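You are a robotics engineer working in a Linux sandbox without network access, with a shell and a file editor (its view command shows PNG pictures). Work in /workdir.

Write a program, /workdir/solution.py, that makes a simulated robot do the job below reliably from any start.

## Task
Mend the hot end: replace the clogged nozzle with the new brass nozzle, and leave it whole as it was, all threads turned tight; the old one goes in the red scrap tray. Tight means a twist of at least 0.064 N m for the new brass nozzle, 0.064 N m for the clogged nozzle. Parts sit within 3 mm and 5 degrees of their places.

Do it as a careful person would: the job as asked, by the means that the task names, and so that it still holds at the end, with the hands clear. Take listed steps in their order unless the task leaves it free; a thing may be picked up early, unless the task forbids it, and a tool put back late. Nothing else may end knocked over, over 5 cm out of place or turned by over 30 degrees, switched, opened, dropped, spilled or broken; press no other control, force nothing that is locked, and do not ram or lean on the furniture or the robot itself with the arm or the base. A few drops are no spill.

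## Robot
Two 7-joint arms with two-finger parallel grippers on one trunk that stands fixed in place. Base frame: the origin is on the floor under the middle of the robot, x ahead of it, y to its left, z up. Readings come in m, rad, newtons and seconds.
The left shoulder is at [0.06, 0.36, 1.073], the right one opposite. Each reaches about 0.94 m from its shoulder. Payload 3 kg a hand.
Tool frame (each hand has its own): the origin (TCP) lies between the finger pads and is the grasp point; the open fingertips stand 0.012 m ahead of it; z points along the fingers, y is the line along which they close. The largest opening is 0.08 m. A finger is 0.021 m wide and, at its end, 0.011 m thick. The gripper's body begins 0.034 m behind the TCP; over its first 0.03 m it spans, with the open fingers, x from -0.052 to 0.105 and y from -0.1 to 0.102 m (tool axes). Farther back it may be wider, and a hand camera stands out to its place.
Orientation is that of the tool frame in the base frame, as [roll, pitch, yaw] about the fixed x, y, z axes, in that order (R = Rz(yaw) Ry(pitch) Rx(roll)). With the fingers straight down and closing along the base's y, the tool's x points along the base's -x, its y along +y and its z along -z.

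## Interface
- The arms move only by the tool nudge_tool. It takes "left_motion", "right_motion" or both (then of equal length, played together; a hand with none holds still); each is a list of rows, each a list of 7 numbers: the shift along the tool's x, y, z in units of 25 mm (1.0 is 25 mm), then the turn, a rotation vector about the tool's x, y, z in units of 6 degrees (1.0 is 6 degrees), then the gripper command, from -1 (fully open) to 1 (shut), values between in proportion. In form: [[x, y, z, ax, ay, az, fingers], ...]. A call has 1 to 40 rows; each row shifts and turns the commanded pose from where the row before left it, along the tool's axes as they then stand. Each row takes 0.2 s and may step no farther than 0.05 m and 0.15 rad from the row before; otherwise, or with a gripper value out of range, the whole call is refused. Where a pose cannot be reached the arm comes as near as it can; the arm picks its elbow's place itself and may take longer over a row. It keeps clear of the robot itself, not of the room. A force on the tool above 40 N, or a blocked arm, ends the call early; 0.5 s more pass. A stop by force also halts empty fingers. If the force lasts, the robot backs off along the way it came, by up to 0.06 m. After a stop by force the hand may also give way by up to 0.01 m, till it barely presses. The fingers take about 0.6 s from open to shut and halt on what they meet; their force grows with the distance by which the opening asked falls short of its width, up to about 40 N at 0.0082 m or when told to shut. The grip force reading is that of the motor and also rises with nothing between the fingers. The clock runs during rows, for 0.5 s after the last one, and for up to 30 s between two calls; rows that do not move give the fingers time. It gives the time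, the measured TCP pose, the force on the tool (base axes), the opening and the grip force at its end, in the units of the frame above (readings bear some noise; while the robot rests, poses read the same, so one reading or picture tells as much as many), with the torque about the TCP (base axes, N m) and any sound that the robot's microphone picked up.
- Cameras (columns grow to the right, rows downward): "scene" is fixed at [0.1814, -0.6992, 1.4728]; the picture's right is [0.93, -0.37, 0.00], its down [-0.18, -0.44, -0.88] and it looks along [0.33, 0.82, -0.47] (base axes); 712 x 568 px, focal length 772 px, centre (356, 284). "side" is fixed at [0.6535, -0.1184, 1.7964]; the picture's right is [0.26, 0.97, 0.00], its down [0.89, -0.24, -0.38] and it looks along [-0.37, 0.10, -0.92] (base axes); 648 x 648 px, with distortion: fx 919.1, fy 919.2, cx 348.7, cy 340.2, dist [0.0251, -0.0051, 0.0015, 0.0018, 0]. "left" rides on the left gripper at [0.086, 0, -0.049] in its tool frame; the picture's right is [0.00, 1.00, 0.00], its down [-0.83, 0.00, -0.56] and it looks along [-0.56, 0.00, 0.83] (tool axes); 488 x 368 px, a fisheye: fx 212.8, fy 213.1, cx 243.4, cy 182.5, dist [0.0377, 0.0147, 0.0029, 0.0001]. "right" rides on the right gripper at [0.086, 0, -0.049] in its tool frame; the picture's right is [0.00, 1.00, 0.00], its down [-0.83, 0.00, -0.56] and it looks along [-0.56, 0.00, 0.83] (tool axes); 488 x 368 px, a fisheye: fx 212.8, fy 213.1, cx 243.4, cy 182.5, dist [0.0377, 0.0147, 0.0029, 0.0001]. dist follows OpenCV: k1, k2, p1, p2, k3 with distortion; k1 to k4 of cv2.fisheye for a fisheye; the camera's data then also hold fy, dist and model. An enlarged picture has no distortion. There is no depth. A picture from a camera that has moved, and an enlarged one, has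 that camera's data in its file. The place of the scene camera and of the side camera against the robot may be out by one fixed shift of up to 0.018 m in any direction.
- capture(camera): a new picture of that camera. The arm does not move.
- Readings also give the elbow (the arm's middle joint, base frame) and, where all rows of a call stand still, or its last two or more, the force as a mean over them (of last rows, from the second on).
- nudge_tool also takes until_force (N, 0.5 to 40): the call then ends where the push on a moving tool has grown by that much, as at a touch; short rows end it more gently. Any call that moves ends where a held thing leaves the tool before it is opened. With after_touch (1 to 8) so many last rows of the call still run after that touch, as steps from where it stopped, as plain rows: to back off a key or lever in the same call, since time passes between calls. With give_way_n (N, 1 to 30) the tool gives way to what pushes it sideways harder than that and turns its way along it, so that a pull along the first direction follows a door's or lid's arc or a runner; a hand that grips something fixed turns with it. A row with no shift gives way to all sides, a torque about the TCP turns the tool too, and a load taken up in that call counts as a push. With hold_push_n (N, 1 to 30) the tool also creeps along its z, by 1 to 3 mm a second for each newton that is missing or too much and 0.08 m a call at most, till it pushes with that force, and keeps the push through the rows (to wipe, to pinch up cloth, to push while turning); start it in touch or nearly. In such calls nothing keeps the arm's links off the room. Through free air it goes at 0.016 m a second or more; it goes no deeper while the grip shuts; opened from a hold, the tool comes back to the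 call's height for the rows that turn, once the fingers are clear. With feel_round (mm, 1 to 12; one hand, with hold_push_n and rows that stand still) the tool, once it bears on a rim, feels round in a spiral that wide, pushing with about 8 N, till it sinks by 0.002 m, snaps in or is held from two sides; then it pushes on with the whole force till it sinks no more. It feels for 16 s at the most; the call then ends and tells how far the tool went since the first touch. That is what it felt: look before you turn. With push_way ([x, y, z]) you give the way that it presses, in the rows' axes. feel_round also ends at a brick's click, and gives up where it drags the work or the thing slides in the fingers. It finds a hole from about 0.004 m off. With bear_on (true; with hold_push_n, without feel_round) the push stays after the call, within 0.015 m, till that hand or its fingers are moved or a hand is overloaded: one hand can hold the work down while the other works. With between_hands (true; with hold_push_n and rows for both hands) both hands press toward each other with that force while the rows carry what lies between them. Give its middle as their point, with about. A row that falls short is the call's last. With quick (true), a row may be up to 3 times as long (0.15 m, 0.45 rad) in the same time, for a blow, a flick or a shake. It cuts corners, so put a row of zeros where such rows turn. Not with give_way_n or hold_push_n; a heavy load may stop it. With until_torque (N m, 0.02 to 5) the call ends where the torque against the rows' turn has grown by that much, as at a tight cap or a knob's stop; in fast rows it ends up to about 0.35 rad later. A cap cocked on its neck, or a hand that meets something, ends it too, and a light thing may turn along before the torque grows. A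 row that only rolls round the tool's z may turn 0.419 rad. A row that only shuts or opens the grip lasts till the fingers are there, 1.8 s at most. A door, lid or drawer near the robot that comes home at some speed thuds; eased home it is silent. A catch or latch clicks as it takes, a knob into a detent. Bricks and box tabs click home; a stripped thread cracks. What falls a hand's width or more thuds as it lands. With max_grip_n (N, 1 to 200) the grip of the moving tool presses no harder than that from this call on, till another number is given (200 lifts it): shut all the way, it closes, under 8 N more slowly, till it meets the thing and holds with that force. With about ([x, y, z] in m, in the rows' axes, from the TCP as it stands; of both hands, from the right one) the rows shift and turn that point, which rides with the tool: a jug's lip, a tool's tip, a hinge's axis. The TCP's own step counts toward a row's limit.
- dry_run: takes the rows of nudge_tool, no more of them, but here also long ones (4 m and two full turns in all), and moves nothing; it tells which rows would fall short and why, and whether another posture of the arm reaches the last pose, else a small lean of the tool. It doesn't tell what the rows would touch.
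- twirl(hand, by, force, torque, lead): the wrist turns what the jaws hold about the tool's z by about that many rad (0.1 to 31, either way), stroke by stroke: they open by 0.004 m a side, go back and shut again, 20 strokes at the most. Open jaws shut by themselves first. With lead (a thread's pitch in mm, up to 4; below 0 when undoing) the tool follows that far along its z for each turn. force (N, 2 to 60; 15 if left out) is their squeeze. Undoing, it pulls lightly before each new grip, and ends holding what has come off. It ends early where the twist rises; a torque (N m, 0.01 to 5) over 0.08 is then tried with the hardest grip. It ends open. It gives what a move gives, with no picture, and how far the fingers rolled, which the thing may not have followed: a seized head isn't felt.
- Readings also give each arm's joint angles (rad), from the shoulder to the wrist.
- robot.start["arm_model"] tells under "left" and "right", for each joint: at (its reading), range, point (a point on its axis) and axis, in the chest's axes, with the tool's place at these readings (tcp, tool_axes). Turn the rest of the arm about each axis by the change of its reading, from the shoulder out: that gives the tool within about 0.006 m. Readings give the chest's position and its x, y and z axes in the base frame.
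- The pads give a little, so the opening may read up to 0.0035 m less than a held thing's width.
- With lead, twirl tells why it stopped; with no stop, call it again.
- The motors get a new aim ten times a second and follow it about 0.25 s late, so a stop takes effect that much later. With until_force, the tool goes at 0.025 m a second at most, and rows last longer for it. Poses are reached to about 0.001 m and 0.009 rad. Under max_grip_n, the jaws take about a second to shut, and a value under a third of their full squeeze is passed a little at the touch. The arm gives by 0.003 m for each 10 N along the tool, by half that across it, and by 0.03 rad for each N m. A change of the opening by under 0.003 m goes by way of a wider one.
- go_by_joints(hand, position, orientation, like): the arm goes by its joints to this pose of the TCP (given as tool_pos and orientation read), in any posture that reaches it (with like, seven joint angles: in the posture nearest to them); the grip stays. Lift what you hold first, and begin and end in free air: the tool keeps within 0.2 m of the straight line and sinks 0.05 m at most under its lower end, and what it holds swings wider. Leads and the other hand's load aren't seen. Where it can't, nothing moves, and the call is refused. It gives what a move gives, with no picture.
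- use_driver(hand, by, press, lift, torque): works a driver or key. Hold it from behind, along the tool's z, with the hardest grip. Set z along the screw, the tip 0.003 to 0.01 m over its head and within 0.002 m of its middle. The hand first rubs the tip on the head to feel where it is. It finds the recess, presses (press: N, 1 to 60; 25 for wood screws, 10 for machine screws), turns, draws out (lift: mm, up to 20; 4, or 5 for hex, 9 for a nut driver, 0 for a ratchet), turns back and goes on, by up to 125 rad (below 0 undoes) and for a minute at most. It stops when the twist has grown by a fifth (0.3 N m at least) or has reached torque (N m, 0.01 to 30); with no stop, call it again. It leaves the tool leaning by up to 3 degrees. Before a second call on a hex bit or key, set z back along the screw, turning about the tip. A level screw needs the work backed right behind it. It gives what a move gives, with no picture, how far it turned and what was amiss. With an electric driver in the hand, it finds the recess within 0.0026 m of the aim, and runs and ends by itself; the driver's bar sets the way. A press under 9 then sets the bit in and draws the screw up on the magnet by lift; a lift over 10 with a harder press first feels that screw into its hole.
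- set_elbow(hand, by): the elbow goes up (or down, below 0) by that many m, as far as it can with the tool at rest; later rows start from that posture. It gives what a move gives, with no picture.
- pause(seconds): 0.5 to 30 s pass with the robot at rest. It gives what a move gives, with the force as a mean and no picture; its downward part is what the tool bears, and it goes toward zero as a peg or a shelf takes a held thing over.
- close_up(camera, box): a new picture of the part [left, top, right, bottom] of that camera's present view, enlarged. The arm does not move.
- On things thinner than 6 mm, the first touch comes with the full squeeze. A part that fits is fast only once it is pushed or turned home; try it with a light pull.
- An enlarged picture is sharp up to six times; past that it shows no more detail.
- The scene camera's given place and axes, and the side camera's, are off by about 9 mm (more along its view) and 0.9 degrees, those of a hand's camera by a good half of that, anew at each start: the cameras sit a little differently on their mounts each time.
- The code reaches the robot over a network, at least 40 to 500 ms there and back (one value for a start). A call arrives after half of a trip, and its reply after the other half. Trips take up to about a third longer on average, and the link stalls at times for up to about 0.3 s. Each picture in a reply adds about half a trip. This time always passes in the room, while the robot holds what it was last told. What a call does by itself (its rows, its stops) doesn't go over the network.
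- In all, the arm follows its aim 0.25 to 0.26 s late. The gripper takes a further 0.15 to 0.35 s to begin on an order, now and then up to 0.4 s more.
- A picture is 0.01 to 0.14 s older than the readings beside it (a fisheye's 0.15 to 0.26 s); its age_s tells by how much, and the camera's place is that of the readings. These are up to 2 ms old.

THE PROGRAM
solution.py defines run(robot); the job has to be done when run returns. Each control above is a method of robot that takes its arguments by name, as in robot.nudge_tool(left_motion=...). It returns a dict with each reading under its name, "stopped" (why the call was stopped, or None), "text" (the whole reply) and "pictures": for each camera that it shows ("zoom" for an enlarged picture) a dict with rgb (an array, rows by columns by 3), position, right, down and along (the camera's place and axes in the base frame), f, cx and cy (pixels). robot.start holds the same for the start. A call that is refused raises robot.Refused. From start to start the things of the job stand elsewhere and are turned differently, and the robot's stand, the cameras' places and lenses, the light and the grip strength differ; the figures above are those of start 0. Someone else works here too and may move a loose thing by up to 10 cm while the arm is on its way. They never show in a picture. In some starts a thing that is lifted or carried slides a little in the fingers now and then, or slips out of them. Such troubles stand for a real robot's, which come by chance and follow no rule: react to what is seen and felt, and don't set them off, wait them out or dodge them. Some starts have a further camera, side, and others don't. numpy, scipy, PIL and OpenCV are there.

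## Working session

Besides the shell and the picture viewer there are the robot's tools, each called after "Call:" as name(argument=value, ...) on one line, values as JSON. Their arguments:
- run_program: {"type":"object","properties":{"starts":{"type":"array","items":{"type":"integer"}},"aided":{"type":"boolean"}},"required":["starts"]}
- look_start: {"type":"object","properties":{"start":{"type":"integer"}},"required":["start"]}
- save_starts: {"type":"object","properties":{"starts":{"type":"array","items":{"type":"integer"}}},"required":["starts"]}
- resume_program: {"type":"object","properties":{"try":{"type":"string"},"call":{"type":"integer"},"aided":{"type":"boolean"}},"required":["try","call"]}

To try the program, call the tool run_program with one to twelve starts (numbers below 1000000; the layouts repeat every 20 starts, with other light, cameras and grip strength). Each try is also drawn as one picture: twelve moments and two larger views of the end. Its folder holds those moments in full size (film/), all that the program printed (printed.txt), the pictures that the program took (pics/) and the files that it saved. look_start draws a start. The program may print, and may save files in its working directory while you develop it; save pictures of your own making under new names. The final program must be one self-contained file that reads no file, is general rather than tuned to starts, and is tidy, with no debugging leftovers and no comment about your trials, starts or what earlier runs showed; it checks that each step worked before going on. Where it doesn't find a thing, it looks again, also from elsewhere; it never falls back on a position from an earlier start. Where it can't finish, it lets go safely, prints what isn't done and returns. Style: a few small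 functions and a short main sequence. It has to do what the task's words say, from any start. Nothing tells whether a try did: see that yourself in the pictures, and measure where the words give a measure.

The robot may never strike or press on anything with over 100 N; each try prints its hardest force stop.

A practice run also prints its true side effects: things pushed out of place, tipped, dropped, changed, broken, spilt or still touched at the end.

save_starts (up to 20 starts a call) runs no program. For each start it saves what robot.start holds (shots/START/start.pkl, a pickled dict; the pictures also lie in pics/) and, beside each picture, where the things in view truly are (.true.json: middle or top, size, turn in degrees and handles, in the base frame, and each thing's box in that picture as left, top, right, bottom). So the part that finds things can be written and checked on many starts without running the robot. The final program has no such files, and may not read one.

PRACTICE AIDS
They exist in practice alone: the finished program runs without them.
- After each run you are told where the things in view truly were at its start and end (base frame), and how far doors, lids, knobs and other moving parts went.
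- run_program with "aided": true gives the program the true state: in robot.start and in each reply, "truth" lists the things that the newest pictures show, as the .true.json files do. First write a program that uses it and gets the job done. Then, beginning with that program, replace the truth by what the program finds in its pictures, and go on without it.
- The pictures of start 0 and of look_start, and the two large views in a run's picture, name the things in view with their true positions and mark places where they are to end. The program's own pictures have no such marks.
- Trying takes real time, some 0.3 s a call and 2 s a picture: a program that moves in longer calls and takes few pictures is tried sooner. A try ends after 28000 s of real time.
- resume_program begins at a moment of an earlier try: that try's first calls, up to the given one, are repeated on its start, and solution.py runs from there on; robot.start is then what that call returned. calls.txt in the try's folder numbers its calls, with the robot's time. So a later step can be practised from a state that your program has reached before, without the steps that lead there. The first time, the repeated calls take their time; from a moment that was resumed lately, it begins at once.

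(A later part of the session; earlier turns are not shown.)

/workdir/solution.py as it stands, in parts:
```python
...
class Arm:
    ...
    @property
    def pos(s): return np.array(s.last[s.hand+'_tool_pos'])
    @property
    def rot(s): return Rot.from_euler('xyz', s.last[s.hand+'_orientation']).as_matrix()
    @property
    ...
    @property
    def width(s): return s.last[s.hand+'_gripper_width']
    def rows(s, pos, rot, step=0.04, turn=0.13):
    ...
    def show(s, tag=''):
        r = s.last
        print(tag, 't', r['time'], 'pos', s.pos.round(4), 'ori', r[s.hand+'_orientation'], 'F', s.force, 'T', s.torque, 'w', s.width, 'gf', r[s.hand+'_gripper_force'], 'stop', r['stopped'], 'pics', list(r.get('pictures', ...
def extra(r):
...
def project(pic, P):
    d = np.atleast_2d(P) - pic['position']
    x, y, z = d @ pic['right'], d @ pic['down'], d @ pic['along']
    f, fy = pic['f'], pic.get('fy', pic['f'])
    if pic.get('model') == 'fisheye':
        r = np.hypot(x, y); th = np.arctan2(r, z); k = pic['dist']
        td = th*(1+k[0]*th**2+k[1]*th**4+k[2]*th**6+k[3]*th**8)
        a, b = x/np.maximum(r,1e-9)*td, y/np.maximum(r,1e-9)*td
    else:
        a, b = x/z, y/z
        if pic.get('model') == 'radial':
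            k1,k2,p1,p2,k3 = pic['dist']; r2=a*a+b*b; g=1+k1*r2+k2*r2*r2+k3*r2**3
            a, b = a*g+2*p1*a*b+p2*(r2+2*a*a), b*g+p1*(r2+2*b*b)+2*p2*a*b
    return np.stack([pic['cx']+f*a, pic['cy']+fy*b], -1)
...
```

Call:
resume_program(try="runs/009_start0", call=120, aided=true)

```text
start 0: the program ran to its end; ended at 424 s after 36 calls; force stops 0; side effects: he sock is still touched; picture: runs/010_start0/film.png
truly, at the start (base frame, m): new brass nozzle middle [0.41, -0.084, 0.913], turned -115.0 degrees; silicone sock middle [0.485, 0.01, 0.972], turned -90.0 degrees; clogged nozzle middle [0.485, 0.01, 0.976], turned -90.0 degrees; scrap top [0.485, -0.14, 0.904], turned -90.0 degrees; nozzle holder middle [0.475, 0.145, 0.907], turned -90.0 degrees; red scrap tray middle [0.485, -0.14, 0.911], turned -90.0 degrees; sanding block middle [0.685, 0.215, 0.914], turned -18.0 degrees; printed box cover middle [0.69, 0.09, 0.907], turned -99.0 degrees
truly, at the end (base frame, m): new brass nozzle middle [0.485, 0.01, 0.976], turned -74.0 degrees; silicone sock middle [0.485, 0.01, 0.984], turned -90.0 degrees; clogged nozzle middle [0.485, -0.139, 0.917], turned 75.0 degrees; scrap top [0.485, -0.14, 0.904], turned -90.0 degrees; nozzle holder middle [0.475, 0.145, 0.907], turned -90.0 degrees; red scrap tray middle [0.485, -0.14, 0.911], turned -90.0 degrees; printed box cover middle [0.69, 0.09, 0.907], turned -99.0 degrees; sanding block middle [0.685, 0.215, 0.914], turned -18.0 degrees; peeled brim middle [0.785, 0.076, 0.9], turned 40.0 degrees; printed test pin middle [0.82, 0.185, 0.925], turned -90.0 degrees; sponge middle [0.71, 0.325, 0.916]; printed fit gauge middle [0.85, 0.25, 0.914], turned -70.0 degrees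; sample tray middle [0.91, -0.09, 0.914], turned -90.0 degrees
sides; the commanded pose is now the measured one
    truth silicone sock {'centre': [0.482, 0.013, 0.983], 'yaw': -91.0, 'tilt': 1, 'foot_top_z': [0.971, 0.995]}
pull t 412.6 pos [0.4811 0.0132 0.9892] ori [-3.135, 0.008, 3.131] F [-0.1  0.   0.3] T [-0.02  0.    0.  ] w 0.0256 gf 23.0 stop stopped in row 1 (left hand): the force on the tool changed by as much as was asked; the commanded pose now lies on the row's line, as far along as the tool got pics []
left joints allow a turn about the tool's z of: [4.363, -1.222] | stopped in row 1 (left hand): the force on the tool changed by as much as was asked; the commanded pose now lies on the row's line, as far along as the tool got
    truth silicone sock {'centre': [0.482, 0.013, 0.983], 'yaw': -91.0, 'tilt': 1, 'foot_top_z': [0.971, 0.995]}
left joints allow a turn about the tool's z of: [4.363, -1.222]
--- (-0.002, 0.001) t 415.1 pos [0.4818 0.0103 0.9921] ori [3.138, 0.002, -3.138] F [ 0.7 -0.2  0.2] T [-0.01  0.01  0.  ] w 0.0256 gf 23.2 stop None pics []
    truth silicone sock {'centre': [0.482, 0.01, 0.986], 'yaw': -90.0, 'tilt': 0, 'foot_top_z': [0.974, 0.998]}
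felt t 421.8 pos [0.4842 0.0103 0.9783] ori [3.14, -0.002, -3.138] F [-0.5 -0.7  1. ] T [-0.03  0.    0.01] w 0.0256 gf 23.5 stop stopped in row 5 (left hand): it sank and bears again, or is held from two sides; the commanded pose is now the measured one pics []
left joints allow a turn about the tool's z of: [4.887, -1.222] | the left tool went since the first touch: [0.0022, -0.0006, -0.0109] | heard: snap | stopped in row 5 (left hand): it sank and bears again, or is held from two sides; the commanded pose is now the measured one
    truth silicone sock {'centre': [0.485, 0.01, 0.972], 'yaw': -90.0, 'tilt': 0, 'foot_top_z': [0.96, 0.984]}
pull t 422.8 pos [0.4842 0.0103 0.9784] ori [3.14, -0.002, -3.138] F [ 0.1  0.2 -0.1] T [-0.03  0.    0.  ] w 0.0256 gf 23.4 stop stopped in row 1 (left hand): the force on the tool changed by as much as was asked; the commanded pose now lies on the row's line, as far along as the tool got pics []
left joints allow a turn about the tool's z of: [4.887, -1.222] | stopped in row 1 (left hand): the force on the tool changed by as much as was asked; the commanded pose now lies on the row's line, as far along as the tool got
    truth silicone sock {'centre': [0.485, 0.01, 0.972], 'yaw': -90.0, 'tilt': 0, 'foot_top_z': [0.96, 0.984]}
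left joints allow a turn about the tool's z of: [4.363, -1.222] | heard: pop
```

```bash
cd /workdir; d=$(ls -d runs/* | tail -1); cat $d/printed.txt | sed 's/left joints allow[^]]*]//; s/the commanded pose now lies.*got//' | cut -c1-330 | head -80
```

```text
--- (0, 0) t 365.7 pos [0.4843 0.0094 0.9914] ori [3.141, 0.0, -3.136] F [0.7 0.4 0. ] T [ 0.    0.   -0.02] w 0.0256 gf 23.4 stop None pics []
    truth silicone sock {'centre': [0.485, 0.009, 0.985], 'yaw': -90.0, 'tilt': 0, 'foot_top_z': [0.973, 0.997]}
felt t 368.3 pos [0.4843 0.01   0.9783] ori [-3.14, 0.004, -3.136] F [-1.   0.6  1.8] T [0.05 0.02 0.05] w 0.0256 gf 23.2 stop stopped in row 5 (left hand): it sank and bears again, or is held from two sides; the commanded pose is now the measured one pics []
 | the left tool went since the first touch: [-0.0002, 0.0003, -0.0008] | heard: snap | stopped in row 5 (left hand): it sank and bears again, or is held from two sides; the commanded pose is now the measured one
    truth silicone sock {'centre': [0.485, 0.01, 0.972], 'yaw': -90.0, 'tilt': 0, 'foot_top_z': [0.96, 0.984]}
pull t 369.3 pos [0.4844 0.01   0.9783] ori [-3.14, 0.004, -3.138] F [-1.   0.1 -0.6] T [-0.01  0.    0.  ] w 0.0256 gf 23.2 stop stopped in row 1 (left hand): the force on the tool changed by as much as was asked;  pics []
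 | stopped in row 1 (left hand): the force on the tool changed by as much as was asked; 
    truth silicone sock {'centre': [0.485, 0.01, 0.972], 'yaw': -90.0, 'tilt': 0, 'foot_top_z': [0.96, 0.984]}
 | heard: pop
--- (0.001, 0) t 371.9 pos [0.4841 0.0101 0.9926] ori [-3.142, 0.0, 3.14] F [0.3 0.3 0.6] T [0.03 0.02 0.02] w 0.0256 gf 23.1 stop None pics []
    truth silicone sock {'centre': [0.485, 0.01, 0.986], 'yaw': -90.0, 'tilt': 0, 'foot_top_z': [0.974, 0.998]}
felt t 374.3 pos [0.4844 0.0099 0.9783] ori [-3.14, 0.002, 3.14] F [-0.4  0.3  0.1] T [-0.02  0.02  0.03] w 0.0256 gf 23.5 stop stopped in row 5 (left hand): it sank and bears again, or is held from two sides; the commanded pose is now the measured one pics []
 | the left tool went since the first touch: [-0.0001, 0.0003, -0.0007] | heard: snap | stopped in row 5 (left hand): it sank and bears again, or is held from two sides; the commanded pose is now the measured one
    truth silicone sock {'centre': [0.485, 0.01, 0.972], 'yaw': -90.0, 'tilt': 0, 'foot_top_z': [0.96, 0.984]}
pull t 375.2 pos [0.4845 0.0099 0.9783] ori [-3.14, 0.002, 3.14] F [-1.1  0.   0.3] T [-0.04  0.   -0.01] w 0.0256 gf 23.3 stop stopped in row 1 (left hand): the force on the tool changed by as much as was asked;  pics []
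 | stopped in row 1 (left hand): the force on the tool changed by as much as was asked; 
    truth silicone sock {'centre': [0.485, 0.01, 0.972], 'yaw': -90.0, 'tilt': 0, 'foot_top_z': [0.96, 0.984]}
 | heard: pop
--- (-0.001, 0) t 377.8 pos [0.4833 0.0091 0.9922] ori [3.14, -0.005, 3.14] F [0.1 0.4 0.7] T [-0.02  0.01  0.03] w 0.0256 gf 23.5 stop None pics []
    truth silicone sock {'centre': [0.484, 0.009, 0.986], 'yaw': -90.0, 'tilt': 0, 'foot_top_z': [0.974, 0.998]}
felt t 382.4 pos [0.4843 0.01   0.9781] ori [3.142, 0.0, 3.138] F [0.3 0.3 0.8] T [ 0.01  0.02 -0.01] w 0.0256 gf 23.5 stop stopped in row 5 (left hand): it sank and bears again, or is held from two sides; the commanded pose is now the measured one pics []
 | the left tool went since the first touch: [0.0009, 0.001, -0.011] | heard: snap | stopped in row 5 (left hand): it sank and bears again, or is held from two sides; the commanded pose is now the measured one
    truth silicone sock {'centre': [0.485, 0.01, 0.972], 'yaw': -90.0, 'tilt': 0, 'foot_top_z': [0.96, 0.984]}
pull t 383.4 pos [0.4845 0.0098 0.979 ] ori [3.142, 0.002, 3.14] F [-0.4  0.   2.5] T [-0.01 -0.02  0.03] w 0.0256 gf 23.5 stop stopped in row 1 (left hand): the force on the tool changed by as much as was asked;  pics []
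 | heard: pop | stopped in row 1 (left hand): the force on the tool changed by as much as was asked; 
    truth silicone sock {'centre': [0.485, 0.01, 0.973], 'yaw': -90.0, 'tilt': 0, 'foot_top_z': [0.961, 0.985]}

--- (0, 0.001) t 385.9 pos [0.4837 0.012  0.9918] ori [3.142, 0.002, 3.14] F [-0.2  0.  -0.1] T [-0.01 -0.03 -0.01] w 0.0256 gf 23.4 stop None pics []
    truth silicone sock {'centre': [0.484, 0.012, 0.986], 'yaw': -90.0, 'tilt': 0, 'foot_top_z': [0.974, 0.998]}
felt t 393.3 pos [0.4873 0.0125 0.9891] ori [3.14, 0.0, 3.123] F [ 0.6 -0.6  0.7] T [ 0.05 -0.01  0.  ] w 0.0256 gf 23.4 stop stopped in row 5 (left hand): it sank and bears again, or is held from two sides; the commanded pose is now the measured one pics []
 | the left tool went since the first touch: [0.0034, 0.0007, 0.0001] | stopped in row 5 (left hand): it sank and bears again, or is held from two sides; the commanded pose is now the measured one
    truth silicone sock {'centre': [0.488, 0.013, 0.983], 'yaw': -91.0, 'tilt': 0, 'foot_top_z': [0.971, 0.995]}
pull t 394.2 pos [0.4869 0.0124 0.9953] ori [3.14, 0.0, 3.121] F [-0.3 -0.3 -0.3] T [0.   0.   0.01] w 0.0256 gf 23.0 stop None pics []

    truth silicone sock {'centre': [0.488, 0.012, 0.989], 'yaw': -91.0, 'tilt': 0, 'foot_top_z': [0.977, 1.001]}

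--- (0, -0.001) t 396.7 pos [0.4838 0.0093 0.9919] ori [-3.141, 0.0, 3.14] F [-0.1 -0.4 -0.9] T [ 0.02 -0.03  0.02] w 0.0256 gf 23.5 stop None pics []
    truth silicone sock {'centre': [0.485, 0.009, 0.986], 'yaw': -90.0, 'tilt': 0, 'foot_top_z': [0.974, 0.998]}
felt t 402.1 pos [0.4842 0.01   0.978 ] ori [3.14, 0.002, 3.14] F [-0.2 -1.1 -0.2] T [0.02 0.02 0.01] w 0.0256 gf 23.0 stop stopped in row 5 (left hand): it sank and bears again, or is held from two sides; the commanded pose is now the measured one pics []
 | the left tool went since the first touch: [0.0004, 0.001, -0.0109] | heard: snap | stopped in row 5 (left hand): it sank and bears again, or is held from two sides; the commanded pose is now the measured one
    truth silicone sock {'centre': [0.485, 0.01, 0.972], 'yaw': -90.0, 'tilt': 0, 'foot_top_z': [0.96, 0.984]}
pull t 403.1 pos [0.4845 0.0098 0.9791] ori [3.142, 0.003, 3.14] F [ 0.2 -0.2  1.9] T [-0.02 -0.02  0.01] w 0.0256 gf 23.5 stop stopped in row 1 (left hand): the force on the tool changed by as much as was asked;  pics []
 | heard: pop | stopped in row 1 (left hand): the force on the tool changed by as much as was asked; 
    truth silicone sock {'centre': [0.485, 0.01, 0.973], 'yaw': -90.0, 'tilt': 0, 'foot_top_z': [0.961, 0.985]}

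--- (0.0015, 0.0015) t 405.6 pos [0.4863 0.0113 0.9919] ori [3.14, 0.002, 3.14] F [-0.3  0.6  0.4] T [-0.01 -0.05  0.01] w 0.0256 gf 23.9 stop None pics []
    truth silicone sock {'centre': [0.487, 0.011, 0.986], 'yaw': -90.0, 'tilt': 0, 'foot_top_z': [0.974, 0.998]}
felt t 411.6 pos [0.4812 0.0133 0.989 ] ori [-3.135, 0.008, 3.129] F [ 0.4 -1.8  0.9] T [-0.05 -0.01 -0.03] w 0.0256 gf 23.1 stop stopped in row 5 (left hand): it sank and bears again, or is held from two sides; the commanded pose is now the measured one pics []
 | the left tool went since the first touch: [-0.0055, 0.0018, 0.0] | stopped in row 5 (left hand): it sank and bears again, or is held from two sides; the commanded pose is now the measured one
    truth silicone sock {'centre': [0.482, 0.013, 0.983], 'yaw': -91.0, 'tilt': 1, 'foot_top_z': [0.971, 0.995]}
pull t 412.6 pos [0.4811 0.0132 0.9892] ori [-3.135, 0.008, 3.131] F [-0.1  0.   0.3] T [-0.02  0.    0.  ] w 0.0256 gf 23.0 stop stopped in row 1 (left hand): the force on the tool changed by as much as was asked;  pics []
 | stopped in row 1 (left hand): the force on the tool changed by as much as was asked; 
    truth silicone sock {'centre': [0.482, 0.013, 0.983], 'yaw': -91.0, 'tilt': 1, 'foot_top_z': [0.971, 0.995]}

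--- (-0.002, 0.001) t 415.1 pos [0.4818 0.0103 0.9921] ori [3.138, 0.002, -3.138] F [ 0.7 -0.2  0.2] T [-0.01  0.01  0.  ] w 0.0256 gf 23.2 stop None pics []
    truth silicone sock {'centre': [0.482, 0.01, 0.986], 'yaw': -90.0, 'tilt': 0, 'foot_top_z': [0.974, 0.998]}
felt t 421.8 pos [0.4842 0.0103 0.9783] ori [3.14, -0.002, -3.138] F [-0.5 -0.7  1. ] T [-0.03  0.    0.01] w 0.0256 gf 23.5 stop stopped in row 5 (left hand): it sank and bears again, or is held from two sides; the commanded pose is now the measured one pics []
 | the left tool went since the first touch: [0.0022, -0.0006, -0.0109] | heard: snap | stopped in row 5 (left hand): it sank and bears again, or is held from two sides; the commanded pose is now the measured one
    truth silicone sock {'centre': [0.485, 0.01, 0.972], 'yaw': -90.0, 'tilt': 0, 'foot_top_z': [0.96, 0.984]}
pull t 422.8 pos [0.4842 0.0103 0.9784] ori [3.14, -0.002, -3.138] F [ 0.1  0.2 -0.1] T [-0.03  0.    0.  ] w 0.0256 gf 23.4 stop stopped in row 1 (left hand): the force on the tool changed by as much as was asked;  pics []
 | stopped in row 1 (left hand): the force on the tool changed by as much as was asked; 
    truth silicone sock {'centre': [0.485, 0.01, 0.972], 'yaw': -90.0, 'tilt': 0, 'foot_top_z': [0.96, 0.984]}
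 | heard: pop
```

```bash
cd /workdir && cat > dev/a1.py <<'EOF'
import re
import numpy as np, cv2
from scipy.spatial.transform import Rotation as Rot

def turn(axis, angle):
    return Rot.from_euler(axis, angle).as_matrix()
def down(yaw=0.0, lean=0.0, roll=0.0):
    return turn('z', yaw) @ np.diag([-1., 1., -1.]) @ turn('y', lean) @ turn('x', roll)
def wrap(a, mid=0.0):
    return (a-mid+np.pi) % (2*np.pi) - np.pi + mid
def at(p, z):
    return np.array([p[0], p[1], z])
def project(pic, P):
    d = np.atleast_2d(P) - pic['position']
    x, y, z = d @ pic['right'], d @ pic['down'], d @ pic['along']
    f, fy = pic['f'], pic.get('fy', pic['f'])
    if pic.get('model') == 'fisheye':
        r = np.hypot(x, y); th = np.arctan2(r, z); k = pic['dist']
        td = th*(1+k[0]*th**2+k[1]*th**4+k[2]*th**6+k[3]*th**8)
        a, b = x/np.maximum(r,1e-9)*td, y/np.maximum(r,1e-9)*td
    else:
        a, b = x/z, y/z
    return np.stack([pic['cx']+f*a, pic['cy']+fy*b], -1)
class Lost(Exception): pass
class Arm:
    def __init__(s, robot, hand):
        s.robot, s.hand, s.last, s.grip = robot, hand, robot.start, -1.0
        s.side = 1 if hand == 'left' else -1
        s.shoulder = np.array([0.06, 0.36*s.side, 1.073]); s.lens = robot.start['pictures'][hand]
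        s.holding = None
    pos = property(lambda s: np.array(s.last[s.hand+'_tool_pos']))
    rot = property(lambda s: Rot.from_euler('xyz', s.last[s.hand+'_orientation']).as_matrix())
    width = property(lambda s: s.last[s.hand+'_gripper_width'])
    def mid_yaw(s, p):
        return np.arctan2(p[1]-s.shoulder[1], p[0]-s.shoulder[0]) - s.side*0.8
    def yaw_of(s, R, p):
        return wrap(np.arctan2(-R[0,1], R[1,1]), s.mid_yaw(p))
    def rows(s, pos, rot, step):
        p0, R0 = s.pos, s.rot
        y0, y1 = s.yaw_of(R0, p0), s.yaw_of(rot, pos)
        A = turn('z', -y0) @ R0
        rv = Rot.from_matrix(A.T @ turn('z', -y1) @ rot).as_rotvec()
        n = int(max(1, np.ceil(np.linalg.norm(pos-p0)/step), np.ceil((abs(y1-y0)+np.linalg.norm(rv))/0.13)))
        Rs = [turn('z', y0+(y1-y0)*i/n) @ A @ Rot.from_rotvec(rv*i/n).as_matrix() for i in range(n+1)]
        return [[*map(float, a.T @ (pos-p0)/n/0.025), *map(float, Rot.from_matrix(a.T @ b).as_rotvec()/np.radians(6)), s.grip] for a, b in zip(Rs, Rs[1:])]
    def play(s, rows, **kw):
        s.last = s.robot.nudge_tool(**{s.hand+'_motion': rows}, **kw)
        s.log('nudge')
        return s.last
    def move(s, pos, rot=None, step=0.035, **kw):
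        rows = s.rows(np.array(pos, float), s.rot if rot is None else rot, step)
        for i in range(0, len(rows), 40):
            s.play(rows[i:i+40], **kw)
    def still(s, n=3, **kw):
        return s.play([[0,0,0,0,0,0,s.grip]]*n, **kw)
    def opening(s, w, n=3, **kw):
        s.grip = float(np.clip(1-2*w/0.08, -1, 1))
        return s.still(n, **kw)
    def settle(s, pos, rot):
        for _ in range(4):
            s.move(pos, rot)
            if np.linalg.norm(s.pos-pos) < 0.0006: break
    def look(s, P, half):
        R = s.rot
        cam = dict(s.lens, position=s.pos+R@[0.086,0,-0.049], right=R[:,1], down=R@[-0.8266,0,-0.5628], along=R@[-0.5628,0,0.8266])
        u, v = project(cam, np.array(P))[0]
        u, v = np.clip(u, half, 488-half), np.clip(v, half, 368-half)
        return s.zoom([int(u-half), int(v-half), int(u+half), int(v+half)])
    def zoom(s, box):
        r = s.robot.close_up(camera=s.hand, box=box); s.last = r; s.log('zoom')
        return r['pictures']['zoom']
    def log(s, tag):
        r = s.last; s.robot_calls = getattr(s, 'robot_calls', 0)
        for t in r['truth']: TR[t['name']] = t
        ks = ('time:', 'left', 'right', 'chest', 'taken', 'stops so far')
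        ex = ' | '.join(l for l in r['text'].split('\n') if not l.startswith(ks))
        ex = re.sub('; the commanded pose.*', '', ex)
        h = ''
        if s.holding and s.holding in TR:
            t = TR[s.holding]; h = f" in-hand {(s.rot.T@(np.array(t['centre'])-s.pos)*1000).round(1)} tilt {t['tilt']}"
        print(f"{r['time']:6.1f} {tag} {s.pos} w {s.width} gf {r[s.hand+'_gripper_force']}{h} {ex}")
        for n in ('new brass nozzle', 'silicone sock', 'red scrap tray', 'clogged nozzle'):
            if n in TR and n != s.holding:
                c = np.array(TR[n]['centre'])
                if n in SEEN and np.linalg.norm(c-SEEN[n]) > 0.003: print('   !!! MOVED', n, SEEN[n], '->', TR[n])
                SEEN[n] = c
            elif n in SEEN: del SEEN[n]
TR, SEEN = {}, {}
def where(n): return np.array(TR[n]['centre'])
def choose_yaw(a, p, H, options):
    boxes = [(-0.022,0.022,-0.103,0.103), (-0.053,0,-0.022,0.022), (0.066,0.11,-0.018,0.018), (0,0.07,-0.008,0.008)]
    best = []
    for y in options:
        if abs(wrap(y-a.mid_yaw(p))) > 2.4: continue
        R = down(y); q = R.T @ (H-p)
        c = min(np.hypot(max(b[0]-q[0],0,q[0]-b[1]), max(b[2]-q[1],0,q[1]-b[3])) for b in boxes[:3]) - 0.015
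        for n in ('red scrap tray', 'nozzle holder', 'silicone sock', 'new brass nozzle'):
            if n not in TR or np.linalg.norm((where(n)-p)[:2]) < 0.005 or n == 'red scrap tray' and np.linalg.norm((where(n)-p)[:2]) < 0.03: continue
            t = TR[n]
            for sg in (-1,1):
                f = turn('z', -np.radians(t['yaw'])) @ (p+R[:,1]*sg*0.024-where(n))
                c = min(c, np.linalg.norm(np.maximum(np.abs(f[:2])-np.array(t['size'][:2])/2, 0))-0.012)
        best.append((min(c, 0.025)-0.002*abs(wrap(y)), y))
    print('yaw', max(best))
    return max(best)[1]
UP = 1.03
def travel(a, p, R, z):
    if a.pos[2] < UP-0.005: a.move(at(a.pos, UP))
    a.move(at(p, max(UP, z)), R)
    if z < UP: a.move(at(p, z), R)
def held(a, lo):
    if a.width < lo:
        a.robot.pause(seconds=2); a.move(at(a.pos, 1.12)); a.last = a.robot.capture(camera=a.hand); a.log('cap')
        print('LOST', a.holding, TR[a.holding]); a.look(where(a.holding), 40)
        raise Lost()
def job(robot):
    for t in robot.start['truth']: TR[t['name']] = t
    H = at(where('silicone sock'), 0)
    hand = 'left' if H[1]+where('new brass nozzle')[1] > 0.05 and where('new brass nozzle')[1] < 0.25 else 'right'
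    b = Arm(robot, 'right' if hand == 'left' else 'left')
    b.move(at(b.pos, 1.3)); b.move([0.42, 0.46*b.side, 1.3], down())
    a = Arm(robot, hand); a.last = b.last
    a.move([0.44, 0.02, 1.22], down()); a.last = robot.capture(camera=hand); a.log('cap')
    a.move(at(H, 1.16), down()); a.last = robot.capture(camera=hand); a.log('cap')
    for box in ([44,0,244,150],[244,0,444,150],[144,0,344,150],[44,110,244,260],[244,110,444,260],[144,110,344,260]): a.zoom(box)
    S = at(H, 0.975); m = a.mid_yaw(H)
    for yaw, lean, roll, dz in ((0,0,0,0.09),(m+a.side*1.9,0,0.3,0.05),(m,0.4,0,0.06),(m-a.side*1.0,0,-0.3,0.05),(m-a.side*2.0,0,0,0.04),(0,0,0,0.03)):
        R = down(yaw, lean, roll); a.move(S-R[:,2]*dz, R); a.still(2); a.look(S, 45)
    a.opening(0.045); a.settle(at(H, 0.979), down())
    a.opening(0, max_grip_n=20); a.holding = 'silicone sock'
    a.move(at(H, UP), down(), step=0.012); held(a, 0.02)
    spots = [H+[dx,dy,0] for dx in (-0.09,0.09,0.0) for dy in (-0.08,-0.04,0,0.04,0.08) if np.hypot(dx,dy) > 0.085]
    P = max(spots, key=lambda p: min(np.linalg.norm((where(n)-p)[:2])-r for n, r in (('red scrap tray',0.06),('nozzle holder',0.05),('new brass nozzle',0.01)) if n in TR))
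    ys = choose_yaw(a, at(P,0.92), H, np.arange(4)*np.pi/2)
    travel(a, P, down(ys), 0.93); held(a, 0.02)
    a.move(at(P, 0.91), down(ys), until_force=3); held(a, 0.02); a.opening(0.045); a.holding = None
    travel(a, H, down(), 1.005); a.opening(0.03); a.look(at(H,0.975), 40)
    a.settle(at(H, 0.9855), down()); a.opening(0, max_grip_n=200); a.holding = 'clogged nozzle'
    for i in range(3):
        a.last = robot.twirl(hand=hand, by=-31, force=25, lead=-1.0); a.log('twirl')
        if a.width < 0.015: break
    a.grip = 1.0; a.move(at(a.pos, UP)); held(a, 0.008); a.zoom([203,215,283,295])
    a.move(at(H,1.1), down()); a.last = robot.capture(camera=hand); a.log('cap'); held(a, 0.008)
    T = where('red scrap tray'); y = choose_yaw(a, at(T,0.93), H, np.arange(24)*np.pi/12)
    travel(a, T, down(y), UP); a.last = robot.capture(camera=hand); a.log('cap'); T = where('red scrap tray')
    travel(a, T, down(y), 0.94); held(a, 0.008)
    a.move(at(T, 0.915), down(y), until_force=3); held(a, 0.008); a.opening(0.03); a.holding = None
    a.move(at(T, UP)); a.look(at(T,0.91), 70)
    travel(a, H, down(), 1.0); a.look(at(H,0.971), 40)
    for i in range(3):
        N = where('new brass nozzle'); y = choose_yaw(a, N, H, np.arange(24)*np.pi/12)
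        travel(a, N, down(y), UP); a.look(N, 40)
        if np.linalg.norm(N-where('new brass nozzle')) < 0.002: break
    a.move(N+[0,0,0.04], down(y)); a.look(N, 40)
    a.settle(N+[0,0,0.009], down(y)); a.zoom([203,215,283,295]); a.opening(0, max_grip_n=25); a.holding = 'new brass nozzle'
    a.zoom([203,215,283,295])
    travel(a, H, down(), 1.0); held(a, 0.008); a.zoom([203,200,293,290])
    off = at(where('new brass nozzle')-a.pos, 0)
    for i in range(3):
        a.move(at(H, 1.005)-off, down()); a.settle(at(H, 0.996)-off, down()); a.still(5, hold_push_n=5, feel_round=2)
        if TR['new brass nozzle']['foot_top_z'][0] < 0.969: break
    a.zoom([203,200,293,290])
    for i in range(3):
        a.last = robot.twirl(hand=hand, by=31, force=25, lead=1.0, torque=0.13); a.log('twirl')
        if a.last['stopped']: break
    a.holding = None; a.opening(0.045); a.zoom([203,200,293,290])
    travel(a, H, down(), 1.01); a.look(at(H,0.975), 40)
    for i in range(3):
        P = where('silicone sock'); ys = choose_yaw(a, P, H, np.radians(TR['silicone sock']['yaw'])+np.arange(4)*np.pi/2)
        travel(a, P, down(ys), UP); a.look(P, 40)
        if np.linalg.norm(P-where('silicone sock')) < 0.002: break
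    a.move(P+[0,0,0.04], down(ys)); a.look(P, 50)
    a.settle(P+[0,0,0.007], down(ys)); a.opening(0, max_grip_n=25); a.holding = 'silicone sock'
    travel(a, H, down(), 1.015); held(a, 0.02); a.zoom([183,185,303,305])
    off = at(where('silicone sock')-a.pos, 0)
    for i in range(4):
        a.move(at(H, 1.005)-off, down()); a.settle(at(H, 0.993)-off, down()); a.still(5, hold_push_n=8, feel_round=2)
        if 'snap' in a.last['text']: break
    a.opening(0.05); a.holding = None; a.move(at(H, 1.01)); a.look(S, 45); a.move(at(H, 1.15))
def run(robot):
    np.set_printoptions(suppress=True)
    try: job(robot)
    except Lost: pass
EOF
cp dev/a1.py solution.py
```

```text
(no output)
```

Call:
run_program(starts=[1,2,3,19], aided=true)

```text
start 1: the program crashed; ended at 6 s after 4 calls; force stops 0; side effects: none; picture: runs/011_start1/film.png
truly, at the start (base frame, m): new brass nozzle middle [0.274, 0.036, 0.913], turned -84.0 degrees; silicone sock middle [0.335, 0.06, 0.972], turned -90.0 degrees; clogged nozzle middle [0.335, 0.06, 0.976], turned -90.0 degrees; scrap top [0.335, -0.09, 0.904], turned -90.0 degrees; sanding block middle [0.535, 0.265, 0.914], turned -18.0 degrees; sponge middle [0.56, 0.375, 0.916]; filament end middle [0.5, 0.435, 0.901], turned -90.0 degrees; printed test pin middle [0.67, 0.235, 0.925], turned -90.0 degrees; printed box cover middle [0.54, 0.14, 0.907], turned -99.0 degrees; printed fit gauge middle [0.7, 0.3, 0.914], turned -70.0 degrees; nozzle holder middle [0.325, 0.195, 0.907], turned -90.0 degrees; bed glue tin middle [0.72, 0.41, 0.91], turned -114.0 degrees; peeled brim middle [0.635, 0.126, 0.9], turned 40.0 degrees; spare build plate middle [0.59, 0.54, 0.902], turned -83.0 degrees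; felt dauber middle [0.735, 0.5, 0.935], turned -90.0 degrees; sample tray middle [0.76, -0.04, 0.914], turned -90.0 degrees
truly, at the end (base frame, m): new brass nozzle middle [0.274, 0.036, 0.913], turned -84.0 degrees; silicone sock middle [0.335, 0.06, 0.972], turned -90.0 degrees; clogged nozzle middle [0.335, 0.06, 0.976], turned -90.0 degrees; scrap top [0.335, -0.09, 0.904], turned -90.0 degrees; red scrap tray middle [0.335, -0.09, 0.911], turned -90.0 degrees; printed box cover middle [0.54, 0.14, 0.907], turned -99.0 degrees; nozzle holder middle [0.325, 0.195, 0.907], turned -90.0 degrees; peeled brim middle [0.635, 0.126, 0.9], turned 40.0 degrees; sanding block middle [0.535, 0.265, 0.914], turned -18.0 degrees; printed test pin middle [0.67, 0.235, 0.925], turned -90.0 degrees
   1.1 nudge [ 0.6121 -0.2453  1.3004] w 0.0801 gf 0.0 
   3.5 nudge [ 0.4192 -0.4598  1.2998] w 0.0801 gf 0.0 
   5.9 nudge [0.4387 0.0192 1.2192] w 0.0798 gf 0.1 
Traceback (most recent call last):
  File "solution.py", line 182, in run
    try: job(robot)
         ~~~^^^^^^^
  File "solution.py", line 123, in job
    a.move([0.44, 0.02, 1.22], down()); a.last = robot.capture(camera=hand); a.log('cap')
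                                                                             ~~~~~^^^^^^^
  File "solution.py", line 81, in log
    print(f"{r['time']:6.1f} {tag} {s.pos} w {s.width} gf {r[s.hand+'_gripper_force']}{h} {ex}")
             ~^^^^^^^^
KeyError: 'time'

start 2: the program crashed; ended at 8 s after 4 calls; force stops 0; side effects: none; picture: runs/011_start2/film.png
truly, at the start (base frame, m): new brass nozzle middle [0.299, 0.181, 0.913], turned 121.0 degrees; silicone sock middle [0.385, 0.11, 0.972], turned -90.0 degrees; clogged nozzle middle [0.385, 0.11, 0.976], turned -90.0 degrees; scrap top [0.326, 0.031, 0.904], turned 160.0 degrees; nozzle holder middle [0.375, 0.245, 0.907], turned -90.0 degrees; sanding block middle [0.585, 0.315, 0.914], turned -18.0 degrees; sponge middle [0.61, 0.425, 0.916]; printed box cover middle [0.59, 0.19, 0.907], turned -99.0 degrees; printed test pin middle [0.72, 0.285, 0.925], turned -90.0 degrees; peeled brim middle [0.685, 0.176, 0.9], turned 40.0 degrees; red scrap tray middle [0.326, 0.031, 0.911], turned 160.0 degrees; printed fit gauge middle [0.75, 0.35, 0.914], turned -70.0 degrees
truly, at the end (base frame, m): new brass nozzle middle [0.299, 0.181, 0.913], turned 121.0 degrees; silicone sock middle [0.385, 0.11, 0.972], turned -90.0 degrees; clogged nozzle middle [0.385, 0.11, 0.976], turned -90.0 degrees; scrap top [0.326, 0.031, 0.904], turned 160.0 degrees; red scrap tray middle [0.326, 0.031, 0.911], turned 160.0 degrees; printed box cover middle [0.59, 0.19, 0.907], turned -99.0 degrees; nozzle holder middle [0.375, 0.245, 0.907], turned -90.0 degrees; peeled brim middle [0.685, 0.176, 0.9], turned 40.0 degrees; sanding block middle [0.585, 0.315, 0.914], turned -18.0 degrees
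   1.0 nudge [ 0.544  -0.0809  1.2994] w 0.08 gf 0.0 
   5.0 nudge [ 0.4201 -0.4606  1.3008] w 0.08 gf 0.1 
   7.6 nudge [0.4414 0.0201 1.219 ] w 0.0801 gf 0.0 
Traceback (most recent call last):
  File "solution.py", line 182, in run
    try: job(robot)
         ~~~^^^^^^^
  File "solution.py", line 123, in job
    a.move([0.44, 0.02, 1.22], down()); a.last = robot.capture(camera=hand); a.log('cap')
                                                                             ~~~~~^^^^^^^
  File "solution.py", line 81, in log
    print(f"{r['time']:6.1f} {tag} {s.pos} w {s.width} gf {r[s.hand+'_gripper_force']}{h} {ex}")
             ~^^^^^^^^
KeyError: 'time'

start 3: the program crashed; ended at 6 s after 4 calls; force stops 0; side effects: none; picture: runs/011_start3/film.png
truly, at the start (base frame, m): new brass nozzle middle [0.379, 0.249, 0.913], turned 97.0 degrees; silicone sock middle [0.435, 0.06, 0.972], turned -90.0 degrees; clogged nozzle middle [0.435, 0.06, 0.976], turned -90.0 degrees; scrap top [0.435, -0.09, 0.904], turned -90.0 degrees; sanding block middle [0.635, 0.265, 0.914], turned -18.0 degrees; sponge middle [0.66, 0.375, 0.916]; filament end middle [0.6, 0.435, 0.901], turned -90.0 degrees; printed test pin middle [0.77, 0.235, 0.925], turned -90.0 degrees; printed box cover middle [0.64, 0.14, 0.907], turned -99.0 degrees; printed fit gauge middle [0.8, 0.3, 0.914], turned -70.0 degrees; nozzle holder middle [0.425, 0.195, 0.907], turned -90.0 degrees; bed glue tin middle [0.82, 0.41, 0.91], turned -114.0 degrees; red scrap tray middle [0.435, -0.09, 0.911], turned -90.0 degrees; peeled brim middle [0.735, 0.126, 0.9], turned 40.0 degrees; spare build plate middle [0.69, 0.54, 0.902], turned -83.0 degrees; felt dauber middle [0.835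, 0.5, 0.935], turned -90.0 degrees
truly, at the end (base frame, m): new brass nozzle middle [0.379, 0.249, 0.913], turned 97.0 degrees; silicone sock middle [0.435, 0.06, 0.972], turned -90.0 degrees; clogged nozzle middle [0.435, 0.06, 0.976], turned -90.0 degrees; scrap top [0.435, -0.09, 0.904], turned -90.0 degrees; red scrap tray middle [0.435, -0.09, 0.911], turned -90.0 degrees; nozzle holder middle [0.425, 0.195, 0.907], turned -90.0 degrees; printed box cover middle [0.64, 0.14, 0.907], turned -99.0 degrees; sanding block middle [0.635, 0.265, 0.914], turned -18.0 degrees; peeled brim middle [0.735, 0.126, 0.9], turned 40.0 degrees
   1.2 nudge [ 0.6368 -0.1919  1.2999] w 0.0798 gf 0.1 
   3.8 nudge [ 0.4198 -0.4575  1.2997] w 0.0798 gf 0.0 
   6.4 nudge [0.4404 0.019  1.2201] w 0.0797 gf 0.0 
Traceback (most recent call last):
  File "solution.py", line 182, in run
    try: job(robot)
         ~~~^^^^^^^
  File "solution.py", line 123, in job
    a.move([0.44, 0.02, 1.22], down()); a.last = robot.capture(camera=hand); a.log('cap')
                                                                             ~~~~~^^^^^^^
  File "solution.py", line 81, in log
    print(f"{r['time']:6.1f} {tag} {s.pos} w {s.width} gf {r[s.hand+'_gripper_force']}{h} {ex}")
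             ~^^^^^^^^
KeyError: 'time'

start 19: the program crashed; ended at 6 s after 4 calls; force stops 0; side effects: none; picture: runs/011_start19/film.png
truly, at the start (base frame, m): new brass nozzle middle [0.456, 0.026, 0.919], turned -85.0 degrees; silicone sock middle [0.435, 0.06, 0.972], turned -90.0 degrees; clogged nozzle middle [0.435, 0.06, 0.976], turned -90.0 degrees; scrap top [0.435, -0.09, 0.904], turned -90.0 degrees; sanding block middle [0.635, 0.265, 0.914], turned -18.0 degrees; sponge middle [0.66, 0.375, 0.916]; filament end middle [0.6, 0.435, 0.901], turned -90.0 degrees; nozzle holder middle [0.425, 0.195, 0.907], turned -90.0 degrees; printed box cover middle [0.64, 0.14, 0.907], turned -99.0 degrees; printed test pin middle [0.77, 0.235, 0.925], turned -90.0 degrees; red scrap tray middle [0.435, -0.09, 0.911], turned -90.0 degrees; printed fit gauge middle [0.8, 0.3, 0.914], turned -70.0 degrees; peeled brim middle [0.735, 0.126, 0.9], turned 40.0 degrees; spare build plate middle [0.69, 0.54, 0.902], turned -83.0 degrees; bed glue tin middle [0.82, 0.41, 0.91], turned -114.0 degrees; felt dauber middle [0.835, 0.5, 0.935], turned -90.0 degrees
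truly, at the end (base frame, m): new brass nozzle middle [0.456, 0.026, 0.919], turned -85.0 degrees; silicone sock middle [0.435, 0.06, 0.972], turned -90.0 degrees; clogged nozzle middle [0.435, 0.06, 0.976], turned -90.0 degrees; scrap top [0.435, -0.09, 0.904], turned -90.0 degrees; red scrap tray middle [0.435, -0.09, 0.911], turned -90.0 degrees; nozzle holder middle [0.425, 0.195, 0.907], turned -90.0 degrees; printed box cover middle [0.64, 0.14, 0.907], turned -99.0 degrees; sanding block middle [0.635, 0.265, 0.914], turned -18.0 degrees; peeled brim middle [0.735, 0.126, 0.9], turned 40.0 degrees
   1.3 nudge [ 0.4877 -0.1992  1.2989] w 0.0799 gf 0.1 
   3.5 nudge [ 0.4187 -0.4619  1.3042] w 0.0799 gf 0.1 
   6.0 nudge [0.4396 0.0185 1.2174] w 0.0801 gf 0.1 
Traceback (most recent call last):
  File "solution.py", line 182, in run
    try: job(robot)
         ~~~^^^^^^^
  File "solution.py", line 123, in job
    a.move([0.44, 0.02, 1.22], down()); a.last = robot.capture(camera=hand); a.log('cap')
                                                                             ~~~~~^^^^^^^
  File "solution.py", line 81, in log
    print(f"{r['time']:6.1f} {tag} {s.pos} w {s.width} gf {r[s.hand+'_gripper_force']}{h} {ex}")
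             ~^^^^^^^^
KeyError: 'time'
```

```bash
cd /workdir && python3 - <<'EOF'
s=open('dev/a1.py').read()
s=s.replace("a.last = robot.capture(camera=hand); a.log('cap')","a.cap()").replace("a.last = a.robot.capture(camera=a.hand); a.log('cap')","a.cap()")
s=s.replace("s.last = r; s.log('zoom')","s.last = dict(s.last, truth=r['truth'], text=''); s.log('zoom')")
s=s.replace("    def log(s, tag):","    def cap(s):\n        r = s.robot.capture(camera=s.hand); s.last = dict(s.last, truth=r['truth'], text=''); s.log('cap')\n    def log(s, tag):")
# keep the tail of the printout short
s=s.replace("    except Lost: pass","    except Lost: pass\n    print(' '*1500)")
open('dev/a1.py','w').write(s)
EOF
cp dev/a1.py solution.py
```

```text
(no output)
```

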